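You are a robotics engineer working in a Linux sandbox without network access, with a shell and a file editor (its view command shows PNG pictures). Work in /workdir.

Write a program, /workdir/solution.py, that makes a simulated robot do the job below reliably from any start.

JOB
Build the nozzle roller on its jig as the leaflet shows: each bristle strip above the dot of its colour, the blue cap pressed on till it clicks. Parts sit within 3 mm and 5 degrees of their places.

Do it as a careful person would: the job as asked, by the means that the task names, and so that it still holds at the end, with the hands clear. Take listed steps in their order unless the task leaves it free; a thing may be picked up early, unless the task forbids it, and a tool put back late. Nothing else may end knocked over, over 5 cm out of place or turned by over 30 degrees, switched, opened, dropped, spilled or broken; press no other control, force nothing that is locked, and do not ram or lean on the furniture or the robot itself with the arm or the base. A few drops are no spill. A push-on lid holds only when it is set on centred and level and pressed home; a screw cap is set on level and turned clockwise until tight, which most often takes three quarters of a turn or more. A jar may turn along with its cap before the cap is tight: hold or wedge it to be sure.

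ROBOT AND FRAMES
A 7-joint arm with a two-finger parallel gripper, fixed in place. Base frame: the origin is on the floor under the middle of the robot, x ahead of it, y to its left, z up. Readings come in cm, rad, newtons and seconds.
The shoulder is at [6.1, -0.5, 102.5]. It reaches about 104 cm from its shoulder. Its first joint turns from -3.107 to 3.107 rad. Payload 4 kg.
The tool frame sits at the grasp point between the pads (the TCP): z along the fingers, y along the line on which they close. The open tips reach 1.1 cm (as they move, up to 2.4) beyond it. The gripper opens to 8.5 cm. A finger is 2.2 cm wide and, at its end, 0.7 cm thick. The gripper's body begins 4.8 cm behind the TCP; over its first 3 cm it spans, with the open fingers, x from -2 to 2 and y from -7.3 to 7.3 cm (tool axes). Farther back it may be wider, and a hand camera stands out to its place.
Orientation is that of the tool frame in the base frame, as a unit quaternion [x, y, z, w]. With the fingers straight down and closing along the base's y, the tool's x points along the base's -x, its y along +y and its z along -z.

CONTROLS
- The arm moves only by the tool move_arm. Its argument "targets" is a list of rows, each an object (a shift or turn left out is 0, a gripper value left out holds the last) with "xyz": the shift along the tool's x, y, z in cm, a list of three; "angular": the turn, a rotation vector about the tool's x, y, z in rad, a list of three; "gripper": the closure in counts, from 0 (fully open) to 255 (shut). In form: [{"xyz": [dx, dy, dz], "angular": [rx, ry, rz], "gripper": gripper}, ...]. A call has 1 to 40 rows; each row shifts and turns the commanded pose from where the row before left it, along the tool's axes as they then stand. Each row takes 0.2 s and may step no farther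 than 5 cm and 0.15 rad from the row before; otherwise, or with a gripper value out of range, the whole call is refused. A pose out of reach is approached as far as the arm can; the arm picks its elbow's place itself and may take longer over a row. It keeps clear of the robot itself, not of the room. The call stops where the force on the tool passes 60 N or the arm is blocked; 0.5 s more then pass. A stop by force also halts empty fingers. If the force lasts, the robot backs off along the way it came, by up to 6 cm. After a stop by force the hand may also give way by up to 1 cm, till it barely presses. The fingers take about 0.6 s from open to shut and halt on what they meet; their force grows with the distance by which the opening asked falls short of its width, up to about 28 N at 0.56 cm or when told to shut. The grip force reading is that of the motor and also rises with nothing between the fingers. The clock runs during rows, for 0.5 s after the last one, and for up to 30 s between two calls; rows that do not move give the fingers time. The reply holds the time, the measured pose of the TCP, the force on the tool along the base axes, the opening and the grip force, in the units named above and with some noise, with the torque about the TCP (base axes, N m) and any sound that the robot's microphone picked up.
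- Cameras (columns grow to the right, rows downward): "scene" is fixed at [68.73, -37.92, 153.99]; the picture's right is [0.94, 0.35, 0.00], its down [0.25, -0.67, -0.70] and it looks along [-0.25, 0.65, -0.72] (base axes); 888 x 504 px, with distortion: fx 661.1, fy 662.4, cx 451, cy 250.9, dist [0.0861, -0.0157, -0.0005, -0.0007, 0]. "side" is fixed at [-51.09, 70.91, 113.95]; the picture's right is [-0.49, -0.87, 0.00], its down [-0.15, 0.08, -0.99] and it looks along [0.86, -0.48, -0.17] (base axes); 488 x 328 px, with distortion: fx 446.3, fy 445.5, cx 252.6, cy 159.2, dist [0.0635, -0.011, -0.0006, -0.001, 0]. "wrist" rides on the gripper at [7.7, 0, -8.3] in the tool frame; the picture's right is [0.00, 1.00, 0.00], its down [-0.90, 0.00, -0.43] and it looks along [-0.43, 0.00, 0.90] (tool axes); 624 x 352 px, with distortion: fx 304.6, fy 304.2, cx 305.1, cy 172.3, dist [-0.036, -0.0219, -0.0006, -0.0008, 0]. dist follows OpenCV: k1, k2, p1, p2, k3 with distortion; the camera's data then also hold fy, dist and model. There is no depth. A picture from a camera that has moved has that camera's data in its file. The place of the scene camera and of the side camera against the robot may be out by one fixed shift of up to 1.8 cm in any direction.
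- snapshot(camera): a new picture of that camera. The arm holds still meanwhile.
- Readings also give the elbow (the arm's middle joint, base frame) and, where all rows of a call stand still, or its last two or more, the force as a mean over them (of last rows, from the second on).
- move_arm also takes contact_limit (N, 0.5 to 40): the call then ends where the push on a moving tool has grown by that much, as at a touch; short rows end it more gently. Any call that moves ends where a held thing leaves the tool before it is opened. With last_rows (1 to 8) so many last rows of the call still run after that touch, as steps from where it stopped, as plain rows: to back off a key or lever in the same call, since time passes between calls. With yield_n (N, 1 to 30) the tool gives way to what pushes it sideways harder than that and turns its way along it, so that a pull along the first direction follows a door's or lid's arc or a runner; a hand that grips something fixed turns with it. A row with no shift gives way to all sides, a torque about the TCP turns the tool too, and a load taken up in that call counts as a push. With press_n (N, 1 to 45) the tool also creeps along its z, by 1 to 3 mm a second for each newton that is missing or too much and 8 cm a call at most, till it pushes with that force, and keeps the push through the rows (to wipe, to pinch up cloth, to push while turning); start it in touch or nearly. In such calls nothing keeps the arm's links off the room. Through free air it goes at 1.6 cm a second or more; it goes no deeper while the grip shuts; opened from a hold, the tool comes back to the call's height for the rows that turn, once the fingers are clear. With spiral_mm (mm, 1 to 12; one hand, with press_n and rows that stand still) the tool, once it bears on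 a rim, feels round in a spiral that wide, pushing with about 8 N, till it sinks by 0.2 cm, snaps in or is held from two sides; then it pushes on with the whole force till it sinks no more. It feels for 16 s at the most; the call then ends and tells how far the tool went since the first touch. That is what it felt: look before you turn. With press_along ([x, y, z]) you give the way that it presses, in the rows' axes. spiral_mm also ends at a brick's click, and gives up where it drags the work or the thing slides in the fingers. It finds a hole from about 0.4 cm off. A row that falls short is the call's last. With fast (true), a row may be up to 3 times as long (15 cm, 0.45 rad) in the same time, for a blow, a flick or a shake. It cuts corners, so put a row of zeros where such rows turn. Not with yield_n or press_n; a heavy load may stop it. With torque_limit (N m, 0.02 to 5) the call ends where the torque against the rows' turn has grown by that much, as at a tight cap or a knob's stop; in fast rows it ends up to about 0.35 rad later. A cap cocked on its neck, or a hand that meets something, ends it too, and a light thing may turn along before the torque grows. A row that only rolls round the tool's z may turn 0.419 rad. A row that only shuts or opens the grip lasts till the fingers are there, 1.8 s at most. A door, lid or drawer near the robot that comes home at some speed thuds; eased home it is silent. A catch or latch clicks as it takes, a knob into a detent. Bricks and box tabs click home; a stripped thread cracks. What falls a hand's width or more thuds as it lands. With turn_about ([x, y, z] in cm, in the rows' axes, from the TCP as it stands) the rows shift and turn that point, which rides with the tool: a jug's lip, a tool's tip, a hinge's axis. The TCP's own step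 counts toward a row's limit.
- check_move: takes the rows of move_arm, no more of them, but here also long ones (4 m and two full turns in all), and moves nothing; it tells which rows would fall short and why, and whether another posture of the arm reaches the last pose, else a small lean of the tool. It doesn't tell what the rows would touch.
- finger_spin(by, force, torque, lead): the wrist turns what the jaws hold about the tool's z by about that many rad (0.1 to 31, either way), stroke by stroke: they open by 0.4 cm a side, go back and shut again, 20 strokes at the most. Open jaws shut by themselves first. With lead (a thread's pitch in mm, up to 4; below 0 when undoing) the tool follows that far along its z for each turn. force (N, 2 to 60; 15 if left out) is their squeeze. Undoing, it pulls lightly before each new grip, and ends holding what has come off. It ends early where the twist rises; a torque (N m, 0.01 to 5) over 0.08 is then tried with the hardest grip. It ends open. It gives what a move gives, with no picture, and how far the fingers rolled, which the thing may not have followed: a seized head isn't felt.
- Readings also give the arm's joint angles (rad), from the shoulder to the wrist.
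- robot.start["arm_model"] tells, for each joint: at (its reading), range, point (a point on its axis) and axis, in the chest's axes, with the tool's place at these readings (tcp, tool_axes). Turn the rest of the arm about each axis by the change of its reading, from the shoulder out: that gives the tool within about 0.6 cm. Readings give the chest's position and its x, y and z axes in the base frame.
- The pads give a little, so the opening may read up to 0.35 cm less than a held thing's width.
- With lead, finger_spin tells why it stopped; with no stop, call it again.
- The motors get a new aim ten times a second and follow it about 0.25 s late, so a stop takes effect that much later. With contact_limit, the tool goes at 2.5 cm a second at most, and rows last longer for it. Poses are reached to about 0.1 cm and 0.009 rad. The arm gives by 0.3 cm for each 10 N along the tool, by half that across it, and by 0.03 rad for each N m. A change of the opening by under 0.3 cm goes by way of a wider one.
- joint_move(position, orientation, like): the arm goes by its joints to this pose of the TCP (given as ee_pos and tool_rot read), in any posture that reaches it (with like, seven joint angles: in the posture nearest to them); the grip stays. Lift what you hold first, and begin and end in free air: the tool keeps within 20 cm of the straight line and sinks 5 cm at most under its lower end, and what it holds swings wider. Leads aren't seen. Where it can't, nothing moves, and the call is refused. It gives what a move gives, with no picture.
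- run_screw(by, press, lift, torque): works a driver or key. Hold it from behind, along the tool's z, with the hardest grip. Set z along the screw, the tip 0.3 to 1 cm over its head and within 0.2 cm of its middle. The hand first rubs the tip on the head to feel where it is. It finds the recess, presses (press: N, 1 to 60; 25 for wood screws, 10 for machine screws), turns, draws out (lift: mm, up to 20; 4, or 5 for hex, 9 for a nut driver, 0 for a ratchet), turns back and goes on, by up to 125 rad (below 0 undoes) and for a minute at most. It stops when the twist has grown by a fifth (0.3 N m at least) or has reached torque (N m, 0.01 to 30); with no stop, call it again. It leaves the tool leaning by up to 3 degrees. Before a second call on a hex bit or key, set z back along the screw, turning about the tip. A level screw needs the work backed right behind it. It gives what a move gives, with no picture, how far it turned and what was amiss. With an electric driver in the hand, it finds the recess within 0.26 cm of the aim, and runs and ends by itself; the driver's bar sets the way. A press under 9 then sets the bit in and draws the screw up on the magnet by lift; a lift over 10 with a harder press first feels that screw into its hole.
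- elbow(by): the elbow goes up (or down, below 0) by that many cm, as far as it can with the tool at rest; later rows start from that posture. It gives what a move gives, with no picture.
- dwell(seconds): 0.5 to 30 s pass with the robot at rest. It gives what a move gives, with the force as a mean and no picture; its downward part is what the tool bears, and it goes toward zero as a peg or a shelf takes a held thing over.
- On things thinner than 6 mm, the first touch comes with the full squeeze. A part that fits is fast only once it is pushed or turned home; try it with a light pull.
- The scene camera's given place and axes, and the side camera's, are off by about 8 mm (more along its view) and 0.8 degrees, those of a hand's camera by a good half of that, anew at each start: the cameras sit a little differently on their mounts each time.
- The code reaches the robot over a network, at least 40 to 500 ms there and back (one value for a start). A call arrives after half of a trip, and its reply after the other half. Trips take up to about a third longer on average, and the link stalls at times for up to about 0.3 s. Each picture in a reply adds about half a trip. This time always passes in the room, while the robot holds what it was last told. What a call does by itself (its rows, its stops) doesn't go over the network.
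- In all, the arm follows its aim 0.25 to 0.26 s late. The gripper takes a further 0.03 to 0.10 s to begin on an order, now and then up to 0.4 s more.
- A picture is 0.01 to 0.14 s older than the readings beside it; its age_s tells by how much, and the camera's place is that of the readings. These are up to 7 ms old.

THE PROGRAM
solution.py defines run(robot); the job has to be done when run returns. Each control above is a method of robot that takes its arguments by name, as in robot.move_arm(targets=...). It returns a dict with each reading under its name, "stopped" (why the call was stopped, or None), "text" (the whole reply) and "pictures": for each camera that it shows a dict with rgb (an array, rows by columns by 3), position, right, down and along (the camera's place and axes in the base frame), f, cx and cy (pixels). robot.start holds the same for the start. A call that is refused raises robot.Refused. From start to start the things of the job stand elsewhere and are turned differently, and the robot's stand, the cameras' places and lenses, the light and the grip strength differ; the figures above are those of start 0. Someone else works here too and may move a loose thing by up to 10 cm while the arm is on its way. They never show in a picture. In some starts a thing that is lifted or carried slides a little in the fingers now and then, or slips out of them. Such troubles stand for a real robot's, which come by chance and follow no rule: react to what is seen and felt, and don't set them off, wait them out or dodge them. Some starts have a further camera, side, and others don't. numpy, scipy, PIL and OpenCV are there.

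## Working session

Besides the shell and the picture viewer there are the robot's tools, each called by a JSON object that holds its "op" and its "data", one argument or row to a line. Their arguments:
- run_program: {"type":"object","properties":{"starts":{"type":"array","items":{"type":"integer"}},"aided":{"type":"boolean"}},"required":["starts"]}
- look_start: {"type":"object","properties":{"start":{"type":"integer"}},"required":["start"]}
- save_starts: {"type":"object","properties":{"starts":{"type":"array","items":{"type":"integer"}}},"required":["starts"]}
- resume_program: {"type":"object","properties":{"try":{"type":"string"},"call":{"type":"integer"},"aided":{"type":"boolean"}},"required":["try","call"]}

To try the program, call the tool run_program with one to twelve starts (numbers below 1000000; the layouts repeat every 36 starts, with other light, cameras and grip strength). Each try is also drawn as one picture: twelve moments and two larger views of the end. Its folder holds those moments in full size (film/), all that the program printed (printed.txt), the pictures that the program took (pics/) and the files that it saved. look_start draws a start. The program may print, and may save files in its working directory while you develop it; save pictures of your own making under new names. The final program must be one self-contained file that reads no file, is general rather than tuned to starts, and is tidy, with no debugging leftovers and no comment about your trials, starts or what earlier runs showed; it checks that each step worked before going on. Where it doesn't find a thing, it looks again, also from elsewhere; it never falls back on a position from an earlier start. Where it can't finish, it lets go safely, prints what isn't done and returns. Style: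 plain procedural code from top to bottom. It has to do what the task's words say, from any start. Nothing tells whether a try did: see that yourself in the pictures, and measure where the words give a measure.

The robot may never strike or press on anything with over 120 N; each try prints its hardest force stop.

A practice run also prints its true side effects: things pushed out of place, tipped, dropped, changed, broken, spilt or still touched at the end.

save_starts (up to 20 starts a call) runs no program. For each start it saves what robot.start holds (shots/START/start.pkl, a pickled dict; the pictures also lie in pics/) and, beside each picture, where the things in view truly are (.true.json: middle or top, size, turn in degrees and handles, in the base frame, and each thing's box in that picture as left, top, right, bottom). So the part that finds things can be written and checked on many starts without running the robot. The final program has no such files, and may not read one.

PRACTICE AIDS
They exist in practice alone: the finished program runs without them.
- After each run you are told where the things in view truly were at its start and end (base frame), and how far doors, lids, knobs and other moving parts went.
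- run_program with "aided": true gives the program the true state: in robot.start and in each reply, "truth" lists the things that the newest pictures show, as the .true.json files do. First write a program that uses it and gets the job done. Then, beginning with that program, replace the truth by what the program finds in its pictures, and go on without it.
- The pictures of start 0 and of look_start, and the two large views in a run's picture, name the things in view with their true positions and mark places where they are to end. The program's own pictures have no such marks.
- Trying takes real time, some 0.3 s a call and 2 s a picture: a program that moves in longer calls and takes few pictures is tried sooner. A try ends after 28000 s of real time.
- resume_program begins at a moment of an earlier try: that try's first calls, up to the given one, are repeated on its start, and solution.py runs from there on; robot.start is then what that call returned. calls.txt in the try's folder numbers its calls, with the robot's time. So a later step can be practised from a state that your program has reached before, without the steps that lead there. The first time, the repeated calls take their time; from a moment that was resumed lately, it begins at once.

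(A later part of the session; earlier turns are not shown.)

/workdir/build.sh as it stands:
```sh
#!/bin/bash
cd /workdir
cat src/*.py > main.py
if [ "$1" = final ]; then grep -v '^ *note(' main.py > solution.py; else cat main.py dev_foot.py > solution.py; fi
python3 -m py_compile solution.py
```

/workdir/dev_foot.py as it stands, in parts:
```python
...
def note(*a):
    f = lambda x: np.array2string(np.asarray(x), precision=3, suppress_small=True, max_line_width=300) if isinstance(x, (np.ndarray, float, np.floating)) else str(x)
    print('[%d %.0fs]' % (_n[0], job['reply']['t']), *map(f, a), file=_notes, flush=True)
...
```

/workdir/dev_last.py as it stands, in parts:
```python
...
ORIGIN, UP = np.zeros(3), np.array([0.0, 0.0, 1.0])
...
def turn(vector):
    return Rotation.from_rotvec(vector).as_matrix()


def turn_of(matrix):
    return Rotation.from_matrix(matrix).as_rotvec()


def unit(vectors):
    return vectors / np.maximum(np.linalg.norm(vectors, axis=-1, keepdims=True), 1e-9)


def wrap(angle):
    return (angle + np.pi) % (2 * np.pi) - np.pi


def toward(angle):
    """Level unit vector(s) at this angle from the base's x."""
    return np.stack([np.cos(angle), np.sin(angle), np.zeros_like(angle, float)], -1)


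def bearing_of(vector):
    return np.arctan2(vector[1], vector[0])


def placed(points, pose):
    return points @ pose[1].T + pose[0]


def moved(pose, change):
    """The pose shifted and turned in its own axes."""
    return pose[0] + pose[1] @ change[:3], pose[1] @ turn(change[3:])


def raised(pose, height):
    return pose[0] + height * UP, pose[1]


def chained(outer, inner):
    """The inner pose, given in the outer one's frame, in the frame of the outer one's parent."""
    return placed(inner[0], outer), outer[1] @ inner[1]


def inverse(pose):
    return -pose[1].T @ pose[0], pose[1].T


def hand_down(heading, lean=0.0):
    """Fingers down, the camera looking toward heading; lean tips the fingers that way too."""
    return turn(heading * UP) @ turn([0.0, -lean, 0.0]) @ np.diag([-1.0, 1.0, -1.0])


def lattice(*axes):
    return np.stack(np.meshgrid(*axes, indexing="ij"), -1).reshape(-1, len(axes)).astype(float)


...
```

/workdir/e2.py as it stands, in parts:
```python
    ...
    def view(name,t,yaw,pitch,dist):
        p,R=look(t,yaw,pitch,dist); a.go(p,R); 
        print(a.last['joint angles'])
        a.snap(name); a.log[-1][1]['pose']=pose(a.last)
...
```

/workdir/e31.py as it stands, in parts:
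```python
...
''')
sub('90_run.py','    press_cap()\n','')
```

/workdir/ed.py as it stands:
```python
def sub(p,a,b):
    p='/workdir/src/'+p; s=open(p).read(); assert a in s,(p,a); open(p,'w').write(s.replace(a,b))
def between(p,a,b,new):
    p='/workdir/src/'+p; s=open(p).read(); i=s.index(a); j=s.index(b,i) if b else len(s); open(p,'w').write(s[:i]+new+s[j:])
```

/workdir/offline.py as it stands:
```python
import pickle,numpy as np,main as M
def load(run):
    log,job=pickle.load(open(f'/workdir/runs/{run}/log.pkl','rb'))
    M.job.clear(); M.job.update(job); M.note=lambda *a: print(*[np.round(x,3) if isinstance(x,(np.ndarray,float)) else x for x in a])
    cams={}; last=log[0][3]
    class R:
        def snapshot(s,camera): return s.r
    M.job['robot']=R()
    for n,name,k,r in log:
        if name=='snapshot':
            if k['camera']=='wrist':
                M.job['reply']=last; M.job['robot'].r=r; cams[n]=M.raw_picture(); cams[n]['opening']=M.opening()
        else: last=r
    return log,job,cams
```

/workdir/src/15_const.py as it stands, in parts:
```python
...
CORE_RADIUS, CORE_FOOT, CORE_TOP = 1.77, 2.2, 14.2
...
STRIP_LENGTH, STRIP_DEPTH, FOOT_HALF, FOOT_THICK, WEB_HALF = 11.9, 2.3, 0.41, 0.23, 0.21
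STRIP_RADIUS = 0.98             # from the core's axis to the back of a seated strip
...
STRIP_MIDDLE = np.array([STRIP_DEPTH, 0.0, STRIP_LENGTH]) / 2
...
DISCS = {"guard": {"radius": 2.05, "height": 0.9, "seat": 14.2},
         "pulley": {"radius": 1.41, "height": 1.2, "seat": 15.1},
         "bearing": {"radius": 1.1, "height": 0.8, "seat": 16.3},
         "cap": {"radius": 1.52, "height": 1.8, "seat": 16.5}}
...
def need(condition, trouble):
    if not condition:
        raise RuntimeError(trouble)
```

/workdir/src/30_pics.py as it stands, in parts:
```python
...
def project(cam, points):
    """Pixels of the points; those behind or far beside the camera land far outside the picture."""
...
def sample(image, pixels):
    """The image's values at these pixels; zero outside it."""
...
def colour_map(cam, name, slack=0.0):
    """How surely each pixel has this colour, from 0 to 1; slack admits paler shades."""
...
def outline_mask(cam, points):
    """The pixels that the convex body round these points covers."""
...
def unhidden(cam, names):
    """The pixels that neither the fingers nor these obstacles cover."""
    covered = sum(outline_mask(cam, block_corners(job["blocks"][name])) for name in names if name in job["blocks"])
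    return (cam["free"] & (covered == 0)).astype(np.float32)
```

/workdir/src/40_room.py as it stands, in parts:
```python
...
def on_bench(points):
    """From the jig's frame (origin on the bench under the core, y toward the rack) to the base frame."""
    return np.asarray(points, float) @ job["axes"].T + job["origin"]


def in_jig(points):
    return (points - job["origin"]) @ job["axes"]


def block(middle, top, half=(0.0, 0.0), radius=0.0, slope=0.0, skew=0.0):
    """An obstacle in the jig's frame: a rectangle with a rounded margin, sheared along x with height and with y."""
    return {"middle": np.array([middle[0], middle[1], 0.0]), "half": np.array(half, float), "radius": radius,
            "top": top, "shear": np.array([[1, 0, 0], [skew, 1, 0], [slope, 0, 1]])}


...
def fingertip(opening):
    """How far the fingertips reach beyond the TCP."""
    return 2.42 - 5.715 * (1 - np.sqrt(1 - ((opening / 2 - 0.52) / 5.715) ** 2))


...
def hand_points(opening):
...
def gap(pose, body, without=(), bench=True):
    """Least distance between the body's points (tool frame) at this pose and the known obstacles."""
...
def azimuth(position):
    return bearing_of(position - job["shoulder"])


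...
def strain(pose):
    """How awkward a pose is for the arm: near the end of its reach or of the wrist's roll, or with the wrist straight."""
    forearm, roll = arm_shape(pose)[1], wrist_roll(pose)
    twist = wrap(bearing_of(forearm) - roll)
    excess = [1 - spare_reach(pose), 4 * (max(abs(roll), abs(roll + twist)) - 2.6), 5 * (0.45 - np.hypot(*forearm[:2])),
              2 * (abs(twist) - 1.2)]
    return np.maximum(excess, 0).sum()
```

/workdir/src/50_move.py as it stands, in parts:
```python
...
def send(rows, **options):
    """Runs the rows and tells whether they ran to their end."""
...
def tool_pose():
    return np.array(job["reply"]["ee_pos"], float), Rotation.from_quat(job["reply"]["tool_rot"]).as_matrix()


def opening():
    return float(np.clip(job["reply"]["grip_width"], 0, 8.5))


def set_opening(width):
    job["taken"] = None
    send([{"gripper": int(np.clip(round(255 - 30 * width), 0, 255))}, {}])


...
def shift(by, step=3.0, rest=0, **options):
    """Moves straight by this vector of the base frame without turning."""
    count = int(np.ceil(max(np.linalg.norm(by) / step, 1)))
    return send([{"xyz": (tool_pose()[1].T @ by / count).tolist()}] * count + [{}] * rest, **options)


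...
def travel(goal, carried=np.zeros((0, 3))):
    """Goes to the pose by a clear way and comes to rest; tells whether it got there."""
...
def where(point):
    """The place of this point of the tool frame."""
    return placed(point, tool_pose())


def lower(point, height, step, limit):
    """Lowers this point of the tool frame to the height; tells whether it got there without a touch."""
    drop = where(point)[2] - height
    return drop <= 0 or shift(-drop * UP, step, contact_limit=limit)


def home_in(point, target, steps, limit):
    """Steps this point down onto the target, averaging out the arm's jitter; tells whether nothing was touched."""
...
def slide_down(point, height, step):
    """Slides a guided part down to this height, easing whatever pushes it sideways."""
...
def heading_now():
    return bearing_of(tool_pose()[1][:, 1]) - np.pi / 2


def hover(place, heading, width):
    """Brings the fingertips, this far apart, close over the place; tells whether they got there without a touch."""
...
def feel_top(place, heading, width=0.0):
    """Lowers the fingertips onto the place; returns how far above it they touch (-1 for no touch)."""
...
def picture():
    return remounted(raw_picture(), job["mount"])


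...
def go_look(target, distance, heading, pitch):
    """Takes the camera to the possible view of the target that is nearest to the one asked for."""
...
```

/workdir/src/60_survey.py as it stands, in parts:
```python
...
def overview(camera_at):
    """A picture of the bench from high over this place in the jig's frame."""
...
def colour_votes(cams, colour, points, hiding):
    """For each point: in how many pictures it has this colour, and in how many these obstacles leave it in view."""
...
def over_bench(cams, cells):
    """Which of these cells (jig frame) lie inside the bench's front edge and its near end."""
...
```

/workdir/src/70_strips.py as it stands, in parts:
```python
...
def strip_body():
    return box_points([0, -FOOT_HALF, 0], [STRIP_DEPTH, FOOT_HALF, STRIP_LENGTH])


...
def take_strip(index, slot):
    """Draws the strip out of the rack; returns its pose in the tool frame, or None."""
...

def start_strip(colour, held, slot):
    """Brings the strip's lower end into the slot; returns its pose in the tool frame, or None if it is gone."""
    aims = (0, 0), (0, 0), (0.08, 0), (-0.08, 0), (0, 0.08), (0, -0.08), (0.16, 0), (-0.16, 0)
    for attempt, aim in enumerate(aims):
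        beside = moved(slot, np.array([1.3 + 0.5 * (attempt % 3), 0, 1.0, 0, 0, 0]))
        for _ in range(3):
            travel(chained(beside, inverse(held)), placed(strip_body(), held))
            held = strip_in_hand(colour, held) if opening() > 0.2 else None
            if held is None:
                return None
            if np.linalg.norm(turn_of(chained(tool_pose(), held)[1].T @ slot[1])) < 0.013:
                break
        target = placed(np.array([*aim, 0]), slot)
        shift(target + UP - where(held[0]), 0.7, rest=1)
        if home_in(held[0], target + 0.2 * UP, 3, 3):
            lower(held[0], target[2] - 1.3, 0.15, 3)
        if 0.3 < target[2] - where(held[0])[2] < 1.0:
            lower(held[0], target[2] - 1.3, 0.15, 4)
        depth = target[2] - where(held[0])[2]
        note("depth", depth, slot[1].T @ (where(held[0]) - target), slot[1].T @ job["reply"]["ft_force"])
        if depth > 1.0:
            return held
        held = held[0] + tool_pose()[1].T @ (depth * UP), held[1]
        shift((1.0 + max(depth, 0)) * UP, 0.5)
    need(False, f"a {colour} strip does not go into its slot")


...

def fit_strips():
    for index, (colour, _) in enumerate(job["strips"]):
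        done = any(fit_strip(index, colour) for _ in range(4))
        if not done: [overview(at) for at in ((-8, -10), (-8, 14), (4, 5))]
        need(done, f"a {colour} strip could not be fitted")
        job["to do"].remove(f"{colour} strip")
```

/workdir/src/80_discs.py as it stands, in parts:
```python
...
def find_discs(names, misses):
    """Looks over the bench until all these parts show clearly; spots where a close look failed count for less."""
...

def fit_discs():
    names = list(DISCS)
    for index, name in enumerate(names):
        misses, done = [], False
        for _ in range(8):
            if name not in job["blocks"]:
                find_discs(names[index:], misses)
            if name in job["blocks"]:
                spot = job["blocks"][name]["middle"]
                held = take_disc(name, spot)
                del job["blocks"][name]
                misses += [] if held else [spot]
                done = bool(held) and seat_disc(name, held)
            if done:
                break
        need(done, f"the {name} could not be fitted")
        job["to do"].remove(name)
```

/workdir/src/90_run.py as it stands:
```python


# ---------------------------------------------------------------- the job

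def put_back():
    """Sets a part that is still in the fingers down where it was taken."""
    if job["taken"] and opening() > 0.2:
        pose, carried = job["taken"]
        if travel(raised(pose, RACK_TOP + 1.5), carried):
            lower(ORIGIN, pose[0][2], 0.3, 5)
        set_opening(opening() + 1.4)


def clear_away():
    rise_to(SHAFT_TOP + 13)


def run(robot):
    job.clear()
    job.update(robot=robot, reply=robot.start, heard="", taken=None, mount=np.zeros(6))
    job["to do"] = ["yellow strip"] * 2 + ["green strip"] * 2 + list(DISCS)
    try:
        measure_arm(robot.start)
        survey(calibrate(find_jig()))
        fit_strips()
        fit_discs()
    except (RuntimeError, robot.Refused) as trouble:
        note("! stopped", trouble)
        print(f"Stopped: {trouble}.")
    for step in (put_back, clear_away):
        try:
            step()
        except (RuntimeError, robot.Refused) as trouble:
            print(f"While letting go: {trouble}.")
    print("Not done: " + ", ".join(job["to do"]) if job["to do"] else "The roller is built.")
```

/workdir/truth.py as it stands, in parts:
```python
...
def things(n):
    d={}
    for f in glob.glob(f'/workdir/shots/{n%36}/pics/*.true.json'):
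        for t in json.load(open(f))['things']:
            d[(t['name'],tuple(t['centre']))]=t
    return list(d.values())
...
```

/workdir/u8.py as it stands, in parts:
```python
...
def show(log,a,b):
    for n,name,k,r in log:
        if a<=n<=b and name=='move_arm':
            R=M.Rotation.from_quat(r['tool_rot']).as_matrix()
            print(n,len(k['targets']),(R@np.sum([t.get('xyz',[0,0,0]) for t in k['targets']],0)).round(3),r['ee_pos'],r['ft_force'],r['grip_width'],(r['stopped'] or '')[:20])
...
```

```bash
cd /workdir && cat > src/85_fallen.py <<'E'


# ---------------------------------------------------------------- finding a strip that has fallen

def rolled(strip, angle):
    """The strip turned about its length."""
    return chained(strip, (STRIP_MIDDLE - turn(angle * UP) @ STRIP_MIDDLE, turn(angle * UP)))


def strip_mass(cams, colour):
    """A strip's pose along the longest body of this colour that the pictures agree on, or None."""
    steps = np.arange(-32, 36, 0.4)
    cells = lattice(steps, steps, np.arange(0.4, 12, 0.5))
    tall = [name for name in job["blocks"] if name.startswith(("core", "shaft", "strip", "leaflet"))]
    total, views = colour_votes(cams, colour, on_bench(cells), tall)
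    solid = (total > np.maximum(0.7 * views, 1.4)) & over_bench(cams, cells + [2, 2, 0])
    labels, count = ndimage.label(ndimage.binary_dilation(solid.reshape(len(steps), len(steps), -1)))
    bodies = [on_bench(cells[solid & (labels.ravel() == label + 1)]) for label in range(count)]
    body = max(bodies, key=lambda body: len(body) * min(np.linalg.norm(np.ptp(body, axis=0)), 10) ** 2, default=[])
    if len(body) < 20:
        return None
    along = np.linalg.svd(body - body.mean(0), full_matrices=False)[2][0]
    level = unit(np.cross(UP, along) + 1e-6)
    axes = np.column_stack([level, np.cross(along, level), along])
    note("mass", len(body), in_jig(body.mean(0)), along @ job["axes"], np.ptp(body @ axes, axis=0))
    return body.mean(0) - axes @ STRIP_MIDDLE, axes


def strip_cover(cam, pose, pixels, blur):
    """How much of each pixel the strip covers at this pose; the thin tips of its bristles hardly show."""
    outside = []
    for depth, half in ((FOOT_THICK, FOOT_HALF), (STRIP_DEPTH - 0.13, WEB_HALF)):
        corners = project(cam, placed(lattice((0, depth), (-half, half), (0, STRIP_LENGTH)), pose))
        hull = corners[cv2.convexHull(corners.astype(np.float32), returnPoints=False)[:, 0]]
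        normals = unit(np.roll(hull, -1, 0) - hull)[:, ::-1] * [1, -1]
        outside.append(np.max(pixels @ normals.T - np.sum(hull * normals, 1), 1))
    return 0.5 - 0.5 * np.tanh(np.min(outside, 0) / blur)


def fit_silhouette(cams, colour, start, pivot, spread):
    """Pulls the strip onto the pixels of its colour, moving it in the pivot's frame; returns its pose and the match."""
    maps = [cv2.morphologyEx(colour_map(cam, colour, 0.12), cv2.MORPH_CLOSE, np.ones((3, 3))) for cam in cams]
    change, spread = np.zeros(6), np.array(spread)

    def pose(change):
        return chained(moved(pivot, change), chained(inverse(pivot), start))

    for margin, blur, stride in ((2.5, 5.0, 13), (1.0, 2.0, 5), (0.5, 0.8, 2)):
        around = STRIP_MIDDLE + lattice(*[(-1, 1)] * 3) * (STRIP_MIDDLE + [0, FOOT_HALF, 0] + margin)
        pixels = [np.argwhere(outline_mask(cam, placed(around, pose(change))) * cam["free"])[::stride, ::-1] for cam in cams]
        if not all(map(len, pixels)):
            return start, 0.0
        seen = np.concatenate([sample(cv2.GaussianBlur(weights, (0, 0), 0.85 * blur - 0.4), spots)
                               for weights, spots in zip(maps, pixels)])

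        def cover(change):
            return np.concatenate([strip_cover(cam, pose(change), spots, blur) for cam, spots in zip(cams, pixels)])

        change = least_squares(lambda change: np.append(cover(change) - seen, change / spread), change,
                               x_scale=spread, ftol=1e-4, max_nfev=20).x
    return pose(change), np.minimum(cover(change), seen).sum() / (np.maximum(cover(change), seen).sum() + 20)


def ribbing(cams, strip):
    """How much more ribbed the strip looks where its bristles should be than where its foot should be."""
    lines = lattice((0.3, 0.5, 1.6, 1.9), [0], np.arange(0.5, STRIP_LENGTH - 0.5, 0.15))
    total = 0
    for cam in cams:
        pixels = project(cam, placed(lines, strip)).reshape(2, 2, -1, 2)
        steps = np.abs(np.diff(sample(np.log(cam["rgb"].max(2) + 10), pixels)))
        clear = sample(cam["free"], pixels).min((0, 1))[1:] > 0.9
        total += np.mean(np.minimum(steps, 0.15) * clear, (1, 2)) @ [-1, 1]
    return total / len(cams)


def unblocked(cam, strip):
    """The picture without the pixels of other strips and of what stands between the camera and this one."""
    spine = placed(STRIP_MIDDLE + np.linspace(-0.5, 0.5, 12)[:, None] * STRIP_LENGTH * UP, strip)
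    rays = np.linspace(spine, cam["position"], 40)[1:].reshape(-1, 3)
    names = [name for name in job["blocks"] if name.startswith("strip")]
    for name, margin in (("core", 0.8), ("shaft", 0.8), ("leaflet", 0.8), ("rack", 0.0)):
        if gap((ORIGIN, np.eye(3)), rays, set(job["blocks"]) - {name}, bench=False) < margin:
            names.append(name)
    return dict(cam, free=cv2.erode(unhidden(cam, names), np.ones((5, 5))) > 0)


def find_fallen(colour, cams):
    """The pose of the loose strip of this colour, from these overviews and close views all round it; or None."""
    for camera_at in ((5, -8), (4, 16), (-20, 0), (-16, -24), (-16, 24), (8, -22)):
        strip = strip_mass(cams, colour) if len(cams) > 3 else None
        if strip:
            break
        cams = cams + [overview(camera_at)]
    if strip is None:
        return None
    middle, close = placed(STRIP_MIDDLE, strip), []
    side = np.sign(job["reply"]["joint angles"][6])
    for roll, pitch in ((2.3, 52), (0.8, 52), (0.0, 85), (-0.8, 52), (-2.3, 52)):
        go_look(middle, 24, azimuth(middle) + np.pi + side * roll, np.radians(pitch))
        close.append(picture())
    strip = strip_mass(cams + close, colour) or strip
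    for rolls in ((0,), (0, 1, 2, 3)):
        views = [view for view in (unblocked(cam, strip) for cam in close) if view["free"].mean() > 0.3]
        pivot = placed(STRIP_MIDDLE, strip), strip[1]
        fits = [fit_silhouette(views, colour, rolled(strip, roll * np.pi / 2), pivot, [2, 2, 2, 0.5, 0.5, 0.5]) for roll in rolls]
        strip, match = max(fits, key=lambda fit: fit[1] + 2 * ribbing(views, fit[0]))
    note("fallen", match, ribbing(views, strip), in_jig(placed(STRIP_MIDDLE, strip)), strip[1][:, 2] @ job["axes"], strip[1][2, 0])
    return raised(strip, -0.1) if match > 0.45 else None


def strip_aslant(colour, held):
    """The pose in the tool frame of a strip that was picked up again, as the camera sees it, or None."""
    cam = picture()
    pinch = chained(cam["pose"], (1.5 * UP, np.eye(3)))
    strip, match = fit_silhouette([cam], colour, chained(cam["pose"], held), pinch, [0.003, 0.01, 0.003, 0.002, 0.2, 0.0005])
    note("aslant", match, chained(inverse(cam["pose"]), strip)[0] - held[0], turn_of(cam["pose"][1].T @ strip[1] @ held[1].T))
    return chained(inverse(cam["pose"]), strip) if match > 0.3 else None


# ---------------------------------------------------------------- picking up a strip that has fallen

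def fallen_grips(strip):
    """(strip, grip, width, slant, distance from the top) of the grips from above, with either end as the strip's top.

    The slant lies between the fingers and the strip's length; under a right angle, the camera is over the strip.
    """
    ends = strip, chained(strip, (STRIP_LENGTH * UP, turn([np.pi, 0, 0])))
    sides = ((0, 2 * WEB_HALF, 0.55), (np.pi / 2, STRIP_DEPTH, 0.22), (np.pi, 2 * FOOT_HALF, 0.0), (-np.pi / 2, STRIP_DEPTH, 0.22))
    slants = np.radians([0, 15, 30, 40, 50, 60, 75, 89, 105])
    for end, (side, width, beyond), slant, inset in itertools.product(ends, sides, slants, np.arange(1.4, 11, 1.5)):
        axes = hand_down(side + np.pi, slant)
        if (end[1] @ axes)[2, 2] < -0.55 and inset * np.cos(slant) < 4:
            corner = STRIP_MIDDLE - beyond * toward(side) + (STRIP_LENGTH / 2 - inset) * UP
            tool = corner + 1.1 * np.sign(np.cos(slant)) * axes[:, 0] - fingertip(width) * axes[:, 2]
            yield end, (tool, axes), width, slant, inset


def crowding(pose, body):
    """The cost of coming down to this pose: the arm's strain, and how near the hand gets to other things."""
    room = min(gap(raised(pose, height), body, bench=False) for height in (0.3, 2, 5))
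    if room < 0.15 or in_jig(placed(body, pose))[:, 2].min() < -0.25:
        return np.inf
    return strain(pose) + 3 * max(0.8 - room, 0)


def plan_fallen(strip, slot, chance=0.0, straight=False):
    """Cost and choice of the best grip: one that takes the strip straight to its slot or, at a price, any other."""
    best = np.inf, None
    for end, grip, width, slant, inset in fallen_grips(strip):
        options = [] if straight else [(3.5 + 0.15 * abs(inset - STRIP_LENGTH / 2) + abs(np.cos(slant)), False)]
        if slant < 0.9 and inset < 3:
            high, low = (chained(raised(slot, height), grip) for height in (1, -3.5))
            if gap(low, hand_points(width + 1.2)) > 0.4 and gap(high, hand_points(width)) > 2:
                options.append((strain(high) + strain(low) + 0.5 * (inset - 1.4), True))
        for spare in (1.3, 0.6):
            cost, direct = min(options, default=(np.inf, False))
            cost += 1.3 - spare + job["dice"].uniform(0, chance)
            if cost + strain(chained(end, grip)) < best[0]:
                cost += crowding(chained(end, grip), hand_points(width + spare))
                best = min(best, (cost, (end, grip, width, spare, direct)), key=lambda plan: plan[0])
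    return best


def lay_flat(held, slot, cams):
    """Lays the held strip on its side on a clear part of the bench, turned so that it can be taken to its slot."""
    places = lattice(np.arange(-22, 3, 3), np.arange(-18, 22, 3), [0.35])
    places = places[over_bench(cams, places - [5, 5, 0])]
    flats = [rolled((on_bench(place) - axes @ STRIP_MIDDLE, axes), side) for place in places for side in (0, np.pi)
             for axes in turn(np.radians(np.arange(0, 360, 30))[:, None] * UP) @ turn([np.pi / 2, 0, 0])]
    hand, body = hand_points(opening() + 1.4), strip_body()
    options = []
    for flat, roll in itertools.product(flats, (0.0, 0.95, -0.95)):
        goal = chained(raised(rolled(flat, roll), abs(roll) + 0.1), inverse(held))
        if abs(goal[1][2, 1]) < 0.3 + abs(roll) / 2.5 and goal[1][2, 2] < -0.4:
            cost = strain(goal) + abs(roll) + max(4 - gap(flat, body, bench=False), 0) + 0.02 * np.linalg.norm(goal[0] - where(ORIGIN))
            options.append((cost, flat, goal))
    best = np.inf, job["taken"][0]
    for cost, flat, goal in sorted(options, key=lambda option: option[0])[:150]:
        if cost < best[0] - 0.3:
            cost += crowding(raised(goal, 0.3), hand)
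        if cost < best[0] - 0.3:
            best = min(best, (cost + min(plan_fallen(flat, slot, straight=True)[0], 9), goal), key=lambda option: option[0])
    note("lay", best[0], in_jig(best[1][0]), best[1][1][:, 2] @ job["axes"])
    if travel(raised(best[1], 3), placed(body, held)):
        lower(ORIGIN, best[1][0][2] - 0.2, 0.3, 3)
    set_opening(opening() + 1.6)
    shift(5 * UP, 1.0)


def take_fallen(colour, slot, chance):
    """Picks the strip up from wherever it fell; returns its pose in the tool frame, or None if it is not ready for the slot."""
    cams = find_discs(list(DISCS), [])
    strip = find_fallen(colour, cams)
    need(strip, f"a dropped {colour} strip was not found")
    askew = wrap(4 * bearing_of(strip[1][2])) / 4 * (abs(strip[1][2, 2]) < 0.8)
    cost, plan = plan_fallen(rolled(strip, askew), slot, chance)
    need(cost < 12, f"a dropped {colour} strip lies out of the fingers' reach")
    strip, grip, width, spare, direct = plan
    goal = chained(strip, grip)
    note("rescue", cost, askew, width, spare, direct, grip[0], goal[1][:, 2] @ job["axes"])
    job["blocks"]["fallen"] = block(in_jig(goal[0]), in_jig(placed(strip_body(), strip))[:, 2].max(), radius=1)
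    set_opening(width + spare)
    arrived = travel(raised(goal, 4))
    del job["blocks"]["fallen"]
    if arrived and not home_in(ORIGIN, goal[0], 3, 3):
        shift(0.15 * UP, rest=1)
    if where(ORIGIN)[2] < goal[0][2] + 0.45:
        send([{"gripper": 255}, {}, {}])
    note("gripped fallen", opening(), job["reply"]["ft_force"], where(ORIGIN) - goal[0], job["reply"]["joint angles"])
    if opening() < 0.25 or job["reply"]["grasp_force"] < 8:
        set_opening(width + spare)
        shift(5 * UP, 1.0)
        return None
    offset = tool_pose()[1].T @ (goal[0] - where(ORIGIN)) * [1, 0, 1]
    held = inverse(grip)[0] + offset, inverse(grip)[1]
    job["taken"] = tool_pose(), placed(strip_body(), held)
    square = abs(opening() - width) < 0.25 and abs(askew) < 0.5
    shift(4 * UP, 0.7)
    if direct and square:
        return held
    if opening() > 0.2:
        lay_flat(held, slot, cams)
    return None
E
python3 - <<'E'
from ed import *
s=open('src/70_strips.py').read()
s=s[:s.index('def start_strip(')]+'''def start_strip(colour, held, slot, locate):
    """Brings the strip's lower end into the slot; returns its pose in the tool frame, or None if it is gone."""
    aims = (0, 0), (0, 0), (0.08, 0), (-0.08, 0), (0, 0.08), (0, -0.08), (0.16, 0), (-0.16, 0), (0.25, 0), (-0.25, 0)
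    for attempt, aim in enumerate(aims):
        beside = moved(slot, np.array([1.3 + 0.5 * (attempt % 3), 0, 1.0, 0, 0, 0]))
        for _ in range(3):
            travel(chained(beside, inverse(held)), placed(strip_body(), held))
            held = locate(colour, held) if opening() > 0.2 else None
            if held is None:
                return None
            if np.linalg.norm(turn_of(chained(tool_pose(), held)[1].T @ slot[1])) < 0.013:
                break
        target = slot[0] + aim @ toward(heading_now() + np.array([0, np.pi / 2]))
        shift(target + UP - where(held[0]), 0.7, rest=1)
        if home_in(held[0], target + 0.2 * UP, 3, 3):
            lower(held[0], target[2] - 1.3, 0.15, 3)
        if 0.3 < target[2] - where(held[0])[2] < 1.0:
            lower(held[0], target[2] - 1.3, 0.15, 4)
        depth = target[2] - where(held[0])[2]
        note("depth", depth, slot[1].T @ (where(held[0]) - target), slot[1].T @ job["reply"]["ft_force"])
        if depth > 1.0:
            return held
        held = held[0] + tool_pose()[1].T @ (depth * UP), held[1]
        shift((1.0 + max(depth, 0)) * UP, 0.5)
    need(False, f"a {colour} strip does not go into its slot")


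def seat_strip(colour, held, slot, locate):
    """Lets the held strip down its slot as far as the hand has room; tells whether it is then felt to be seated."""
    held = start_strip(colour, held, slot, locate)
    left = 0.0
    if held:
        hand, seated = hand_points(opening() + 1.2), chained(raised(slot, CORE_FOOT - CORE_TOP), inverse(held))
        while locate is not strip_in_hand and left < 9 and gap(raised(seated, left), hand) < 0.8:
            left += 0.25
        slide_down(held[0], job["origin"][2] + CORE_FOOT + left, 0.4)
    set_opening(opening() + 1.6)
    top, heading = placed(np.array([STRIP_DEPTH - 0.1, 0, CORE_FOOT + STRIP_LENGTH - CORE_TOP]), slot), bearing_of(slot[1][:, 0])
    if left and hover(top + (left + 0.5) * UP, heading, 0.0):
        lower(fingertip(0) * UP, top[2] + 0.5, 0.5, 10)
    proud = feel_top(top, heading)
    need(proud < 0.25, f"a {colour} strip is stuck above its seat")
    return proud > -0.25
'''
open('src/70_strips.py','w').write(s)
s=open('src/80_discs.py').read()
i=s.index('def fit_discs():'); fd=s[i:]; open('src/80_discs.py','w').write(s[:i].rstrip()+'\n')
sub('90_run.py','def put_back():','''def fit_strips():
    for index, (colour, _) in enumerate(job["strips"]):
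        direction, name, done = job["dots"][colour] + np.pi * (index % 2), f"strip {index}", False
        slot = job["origin"] + STRIP_RADIUS * toward(direction) + CORE_TOP * UP, turn(direction * UP)
        for attempt in range(9):
            if name in job["blocks"] and attempt < 3:
                held, locate = take_strip(index, slot), strip_in_hand
            else:
                job["blocks"].pop(name, None)
                held, locate = take_fallen(colour, slot, 0.5 * max(attempt - 1, 0)), strip_aslant
            done = bool(held) and seat_strip(colour, held, slot, locate)
            if done:
                break
            note("! strip not in", attempt)
        need(done, f"a {colour} strip could not be fitted")
        job["blocks"][name] = block(in_jig(placed(STRIP_MIDDLE, slot)), CORE_TOP, radius=STRIP_DEPTH / 2)
        job["to do"].remove(f"{colour} strip")


'''+fd+'''

def put_back():''')
sub('90_run.py','taken=None, ','taken=None, dice=np.random.default_rng(0), ')
E
./build.sh; cat > u37.py <<'E'
from offline import *
import sys, glob, time
data=pickle.load(open('v/fallen.pkl','rb')); i=0
for d in sorted(glob.glob('runs/021*')):
    log,job,cams=load(d[5:]); M.job['dice']=np.random.default_rng(0)
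    for colour,n,k,s,s2,blocks in job.get('fallen',[]):
        M.job['blocks']=blocks; p=M.raised(data[i][2],-0.1); i+=1
        askew = M.wrap(4 * M.bearing_of(p[1][2])) / 4 * (abs(p[1][2, 2]) < 0.8); out=[]
        for j in (0,1):
            direction=job['dots'][colour]+np.pi*j
            slot = job["origin"] + 0.98 * M.toward(direction) + 14.2 * M.UP, M.turn(direction * M.UP)
            t=time.time(); cost,plan=M.plan_fallen(M.rolled(p,askew),slot); t=time.time()-t
            out.append(f'{cost:.1f} '+(f'w{plan[2]} sp{plan[3]} {plan[4]} z{(M.chained(plan[0],plan[1])[1][:,2]@job["axes"]).round(1)} {t:.1f}s' if plan else ''))
        print(d[5:],colour,f'{askew:.2f}',out)
E
python3 u37.py
```

```text
021_start10 yellow -0.59 ['inf ', 'inf ']
021_start10 green -0.13 ['4.0 w2.3 sp1.3 False z[ 0. -0. -1.] 0.4s', '4.0 w2.3 sp1.3 False z[ 0. -0. -1.] 0.3s']
021_start13 yellow 0.43 ['3.7 w2.3 sp1.3 False z[ 0.   0.3 -1. ] 0.5s', '3.7 w2.3 sp1.3 False z[ 0.   0.3 -1. ] 0.4s']
021_start13 green -0.19 ['3.5 w2.3 sp1.3 False z[ 0.2  0.1 -1. ] 0.4s', '3.5 w2.3 sp1.3 False z[ 0.2  0.1 -1. ] 0.4s']
021_start18 yellow -0.00 ['0.0 w0.42 sp1.3 True z[-0.   0.2 -1. ] 0.3s', '0.0 w0.42 sp1.3 True z[-0.   0.2 -1. ] 0.3s']
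021_start18 green -0.22 ['5.7 w2.3 sp1.3 False z[ 0.1  0.  -1. ] 0.9s', '5.7 w2.3 sp1.3 False z[ 0.1  0.  -1. ] 0.9s']
021_start20 yellow 0.19 ['3.7 w2.3 sp1.3 False z[ 0. -0. -1.] 0.4s', '3.7 w2.3 sp1.3 False z[ 0. -0. -1.] 0.4s']
021_start20 green -0.26 ['0.0 w2.3 sp1.3 True z[-0.   0.8 -0.6] 0.5s', '0.0 w2.3 sp1.3 True z[-0.   0.8 -0.6] 0.5s']
021_start22 yellow 0.00 ['3.5 w0.82 sp1.3 False z[ 0.  0. -1.] 0.2s', '0.0 w0.82 sp1.3 True z[ 0.4  0.5 -0.8] 0.1s']
021_start22 green 0.62 ['5.4 w2.3 sp1.3 False z[ 0.2 -0.  -1. ] 1.0s', '5.4 w2.3 sp1.3 False z[ 0.2 -0.  -1. ] 0.9s']
021_start8 yellow -0.41 ['3.8 w2.3 sp1.3 False z[ 0.3  0.  -1. ] 0.5s', '3.8 w2.3 sp1.3 False z[ 0.3  0.  -1. ] 0.5s']
021_start8 green -0.37 ['0.7 w2.3 sp1.3 True z[ 0.1 -0.6 -0.8] 0.5s', '4.2 w2.3 sp1.3 False z[-0.   0.1 -1. ] 0.6s']
```

```bash
cd /workdir && ls && wc -l src/* && cat build.sh && cat src/10_head* src/15_const* src/20_geom* src/30_pics*
```

```text
__pycache__
ba0.py
ba1.py
base.py
build.sh
cam.py
dev_drop.py
dev_foot.py
dev_last.py
dev_x.py
e1.py
e2.py
e3.py
e30.py
e31.py
e4.py
e5.py
e6.py
ed.py
lay.py
main.py
nn.sh
offline.py
pics
runs
sheet.py
shots
sm.py
sm.sh
solution.py
src
start0
t1.py
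t10.py
t2.py
t3.py
t4.py
t5.py
t6.py
t7.py
t8.py
t9.py
truth.py
u1.py
u10.py
u11.py
u12.py
u13.py
u14.py
u15.py
u2.py
u20.py
u21.py
u22.py
u23.py
u24.py
u25.py
u26.py
u27.py
u28.py
u29.py
u3.py
u30.py
u31.py
u32.py
u33.py
u34.py
u35.py
u36.py
u37.py
u4.py
u5.py
u6.py
u7.py
u8.py
u9.py
v
x0.npy
x1.npy
   13 src/10_head.py
   39 src/15_const.py
   74 src/20_geom.py
  111 src/30_pics.py
   26 src/35_fit.py
  111 src/40_room.py
  189 src/50_move.py
  308 src/60_survey.py
  138 src/70_strips.py
  263 src/80_discs.py
  223 src/85_fallen.py
   73 src/90_run.py
 1568 total
#!/bin/bash
cd /workdir
cat src/*.py > main.py
if [ "$1" = final ]; then grep -v '^ *note(' main.py > solution.py; else cat main.py dev_foot.py > solution.py; fi
python3 -m py_compile solution.py
"""Builds the nozzle roller: four bristle strips, guard, pulley, bearing and cap.

Lengths are in cm, angles in rad, forces in N. A pose is a pair (position, rotation matrix).
"""
import itertools

import cv2
import numpy as np
from scipy import ndimage
from scipy.optimize import least_squares
from scipy.spatial.transform import Rotation

ORIGIN, UP = np.zeros(3), np.array([0.0, 0.0, 1.0])

# Sizes of the workpieces and fixtures; heights count from the bench top.
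BENCH_HEIGHT = 72.0             # first guess only, the jig fit measures it
PLATE_HALF, PLATE_TOP = 5.5, 1.2
DOT_CIRCLE, DOT_RADIUS = 3.7, 0.81
CORE_RADIUS, CORE_FOOT, CORE_TOP = 1.77, 2.2, 14.2
SHAFT_RADIUS, SHAFT_TOP = 0.4, 18.0
SLOT_FLOOR, SLOT_HALF, NECK_HALF = 0.92, 0.467, 0.25
STRIP_LENGTH, STRIP_DEPTH, FOOT_HALF, FOOT_THICK, WEB_HALF = 11.9, 2.3, 0.41, 0.23, 0.21
STRIP_RADIUS = 0.98             # from the core's axis to the back of a seated strip
STRIP_PINCH = np.array([1.75, 0.0, 10.4])     # the middle of the patch that the pads hold
STRIP_MIDDLE = np.array([STRIP_DEPTH, 0.0, STRIP_LENGTH]) / 2
RACK_TOP, RACK_STRIP_TOP = 3.6, 12.5
NEXT_STATION = 36.0             # the hand keeps off the bench beyond this, on the rack's side
LEAFLET_HALF, LEAFLET_TOP, LEAFLET_SLOPE, LEAFLET_FOOT = 21.2, 29.7, 0.32, 12.0
LEAFLET_MARK = np.array([1.45, -10.1, 4.8])   # the blue middle of its top view, from the middle of its lower edge
DISCS = {"guard": {"radius": 2.05, "height": 0.9, "seat": 14.2},
         "pulley": {"radius": 1.41, "height": 1.2, "seat": 15.1},
         "bearing": {"radius": 1.1, "height": 0.8, "seat": 16.3},
         "cap": {"radius": 1.52, "height": 1.8, "seat": 16.5}}
BORE_RADIUS = 0.43
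SEAL_INNER, SEAL_OUTER, SEAL_TOP = 0.6, 0.94, 0.72    # the bearing's black ring

# Hue, spread of hue (degrees) and least saturation.
COLOURS = {"purple": (270, 24, 0.3), "blue": (220, 20, 0.42), "green": (135, 38, 0.3),
           "yellow": (49, 12, 0.61), "red": (358, 14, 0.45)}

# The wrist camera in the tool frame, and how far its view is tipped toward the fingers.
CAMERA_PLACE, CAMERA_TIP = np.array([7.7, 0.0, -8.3]), np.radians(25.5)

LOOK_HEIGHT = 6.0               # how far above its grasp the hand stops to look at a part
PLAN_STEP = 0.15                # grid of the bench plan on which the round parts are sought

job = {}                        # the robot, its last reply and all that has been measured


def need(condition, trouble):
    if not condition:
        raise RuntimeError(trouble)


# ---------------------------------------------------------------- geometry

def turn(vector):
    return Rotation.from_rotvec(vector).as_matrix()


def turn_of(matrix):
    return Rotation.from_matrix(matrix).as_rotvec()


def unit(vectors):
    return vectors / np.maximum(np.linalg.norm(vectors, axis=-1, keepdims=True), 1e-9)


def wrap(angle):
    return (angle + np.pi) % (2 * np.pi) - np.pi


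def toward(angle):
    """Level unit vector(s) at this angle from the base's x."""
    return np.stack([np.cos(angle), np.sin(angle), np.zeros_like(angle, float)], -1)


def bearing_of(vector):
    return np.arctan2(vector[1], vector[0])


def placed(points, pose):
    return points @ pose[1].T + pose[0]


def moved(pose, change):
    """The pose shifted and turned in its own axes."""
    return pose[0] + pose[1] @ change[:3], pose[1] @ turn(change[3:])


def raised(pose, height):
    return pose[0] + height * UP, pose[1]


def chained(outer, inner):
    """The inner pose, given in the outer one's frame, in the frame of the outer one's parent."""
    return placed(inner[0], outer), outer[1] @ inner[1]


def inverse(pose):
    return -pose[1].T @ pose[0], pose[1].T


def hand_down(heading, lean=0.0):
    """Fingers down, the camera looking toward heading; lean tips the fingers that way too."""
    return turn(heading * UP) @ turn([0.0, -lean, 0.0]) @ np.diag([-1.0, 1.0, -1.0])


def lattice(*axes):
    return np.stack(np.meshgrid(*axes, indexing="ij"), -1).reshape(-1, len(axes)).astype(float)


def circle(radius, height, count):
    """Points and tangents of a level circle."""
    angles = (np.arange(count) + 0.5) * 2 * np.pi / count
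    return radius * toward(angles) + height * UP, toward(angles + np.pi / 2)


def segment(start, end, count):
    """Points and tangents of a straight edge."""
    start, end = np.array(start, float), np.array(end, float)
    return np.linspace(start, end, count), np.tile(unit(end - start), (count, 1))


def joined(pieces):
    return tuple(np.concatenate(column) for column in zip(*pieces))


# ---------------------------------------------------------------- pictures

def camera_of(picture):
    axes = np.array([picture["right"], picture["down"], picture["along"]], float).T
    lens = np.array([[picture["f"], 0, picture["cx"]], [0, picture.get("fy", picture["f"]), picture["cy"]], [0, 0, 1]])
    return {"rgb": np.asarray(picture["rgb"], np.float32), "position": np.array(picture["position"], float),
            "axes": axes, "lens": lens, "dist": np.array(picture.get("dist", np.zeros(5)), float)}


def remounted(cam, mount):
    """The camera shifted and turned, in its own axes, by the error of its mount."""
    return dict(cam, position=cam["position"] + cam["axes"] @ mount[:3], axes=cam["axes"] @ turn(mount[3:6]))


def project(cam, points):
    """Pixels of the points; those behind or far beside the camera land far outside the picture."""
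    local = (points - cam["position"]) @ cam["axes"]
    depth = np.maximum(local[..., 2], 1e-3)
    x, y = local[..., 0] / depth, local[..., 1] / depth
    square = x * x + y * y
    k1, k2, p1, p2, k3 = cam["dist"]
    held = np.minimum(square, 2.2)
    gain = 1 + held * (k1 + held * (k2 + held * k3))
    inside = square < 2.2
    bent = np.stack([x * gain + inside * (2 * p1 * x * y + p2 * (square + 2 * x * x)),
                     y * gain + inside * (p1 * (square + 2 * y * y) + 2 * p2 * x * y)], -1)
    return np.clip(bent * np.diag(cam["lens"])[:2] + cam["lens"][:2, 2], -5000, 5000)


def point_at_height(cam, pixel, height):
    flat = cv2.undistortPoints(np.array([[pixel]], float), cam["lens"], cam["dist"])[0, 0]
    ray = cam["axes"] @ np.append(flat, 1.0)
    return cam["position"] + ray * (height - cam["position"][2]) / min(ray[2], -0.02)


def sample(image, pixels):
    """The image's values at these pixels; zero outside it."""
    flat = pixels.reshape(-1, 2).astype(np.float32)
    count = len(flat)
    flat = np.vstack([flat, np.zeros((-count % 1000, 2), np.float32)]).reshape(-1, 1000, 2)
    values = cv2.remap(np.asarray(image, np.float32), flat, None, cv2.INTER_LINEAR)
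    return values.reshape(-1, *image.shape[2:])[:count].reshape(pixels.shape[:-1] + image.shape[2:])


def in_frame(cam, pixels, margin=4):
    rows, columns = cam["rgb"].shape[:2]
    return np.all((pixels > margin) & (pixels < np.array([columns, rows]) - 1 - margin), -1)


def colour_map(cam, name, slack=0.0):
    """How surely each pixel has this colour, from 0 to 1; slack admits paler shades."""
    hue, saturation, value = cv2.split(cv2.cvtColor(cam["rgb"], cv2.COLOR_RGB2HSV))
    middle, spread, least = COLOURS[name]
    off = np.abs((hue - middle + 180) % 360 - 180)
    return (np.clip((spread - off) / 4 + 0.5, 0, 1) * np.clip((saturation + slack - least) / 0.12 + 0.5, 0, 1)
            * np.clip((value - 18) / 12, 0, 1))


def blobs(weights, least):
    """Label picture and (label, middle pixel, area) of the patches with at least so many pixels."""
    count, labels, stats, middles = cv2.connectedComponentsWithStats((weights > 0.5).astype(np.uint8))
    return labels, [(i, middles[i], stats[i, 4]) for i in range(1, count) if stats[i, 4] >= least]


def outline_mask(cam, points):
    """The pixels that the convex body round these points covers."""
    mask = np.zeros(cam["rgb"].shape[:2], np.uint8)
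    ahead = points[(points - cam["position"]) @ cam["axes"][:, 2] > 1]
    if len(ahead) > 2:
        cv2.fillConvexPoly(mask, cv2.convexHull(np.round(project(cam, ahead)).astype(np.int32)), 1)
    return mask


def image_normals(cam, points, tangents):
    pixels = project(cam, points)
    along = unit(project(cam, points + 0.02 * tangents) - pixels)
    return pixels, along, along[..., ::-1] * [1, -1]


def nearest_edges(cam, points, tangents, reach):
    """For each model point: the strongest edge across it within reach pixels, its normal and its contrast."""
    pixels, along, normal = image_normals(cam, points, tangents)
    steps = np.arange(-reach - 1.5, reach + 1.51, 0.25)
    line = pixels[:, None] + steps[None, :, None] * normal[:, None]
    profile = np.mean([sample(cam["rgb"], line + side * along[:, None]) for side in (-0.7, 0, 0.7)], 0)
    slope = np.linalg.norm(profile[:, 6:] - profile[:, :-6], axis=2)
    steps = steps[3:-3]
    peak = np.argmax((slope * (1 - 0.25 * (steps / reach) ** 2))[:, 3:-3], 1) + 3
    near = np.take_along_axis(slope, peak[:, None] + np.arange(-3, 4), 1)
    weights = np.maximum(near - 0.75 * near[:, 3:4], 0) + 1e-6
    offset = steps[peak] + 0.25 * (weights @ np.arange(-3, 4)) / weights.sum(1)
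    contrast = near[:, 3] * (near[:, 3] > np.maximum(near[:, 0], near[:, 6])) * in_frame(cam, pixels)
    return pixels + offset[:, None] * normal, normal, contrast


def colour_balance(rgb):
    """Gains that make the picture's bright, plain surfaces grey."""
    pixels = rgb[::3, ::3].reshape(-1, 3) + 1
    light = pixels.mean(1)
    chosen = (light > np.percentile(light, 45)) & (pixels.max(1) < 253)
    if chosen.sum() < 100:
        return np.ones(3, np.float32)
    return (1 / np.median(pixels[chosen] / light[chosen, None], 0)).astype(np.float32)


def unhidden(cam, names):
    """The pixels that neither the fingers nor these obstacles cover."""
    covered = sum(outline_mask(cam, block_corners(job["blocks"][name])) for name in names if name in job["blocks"])
    return (cam["free"] & (covered == 0)).astype(np.float32)
```

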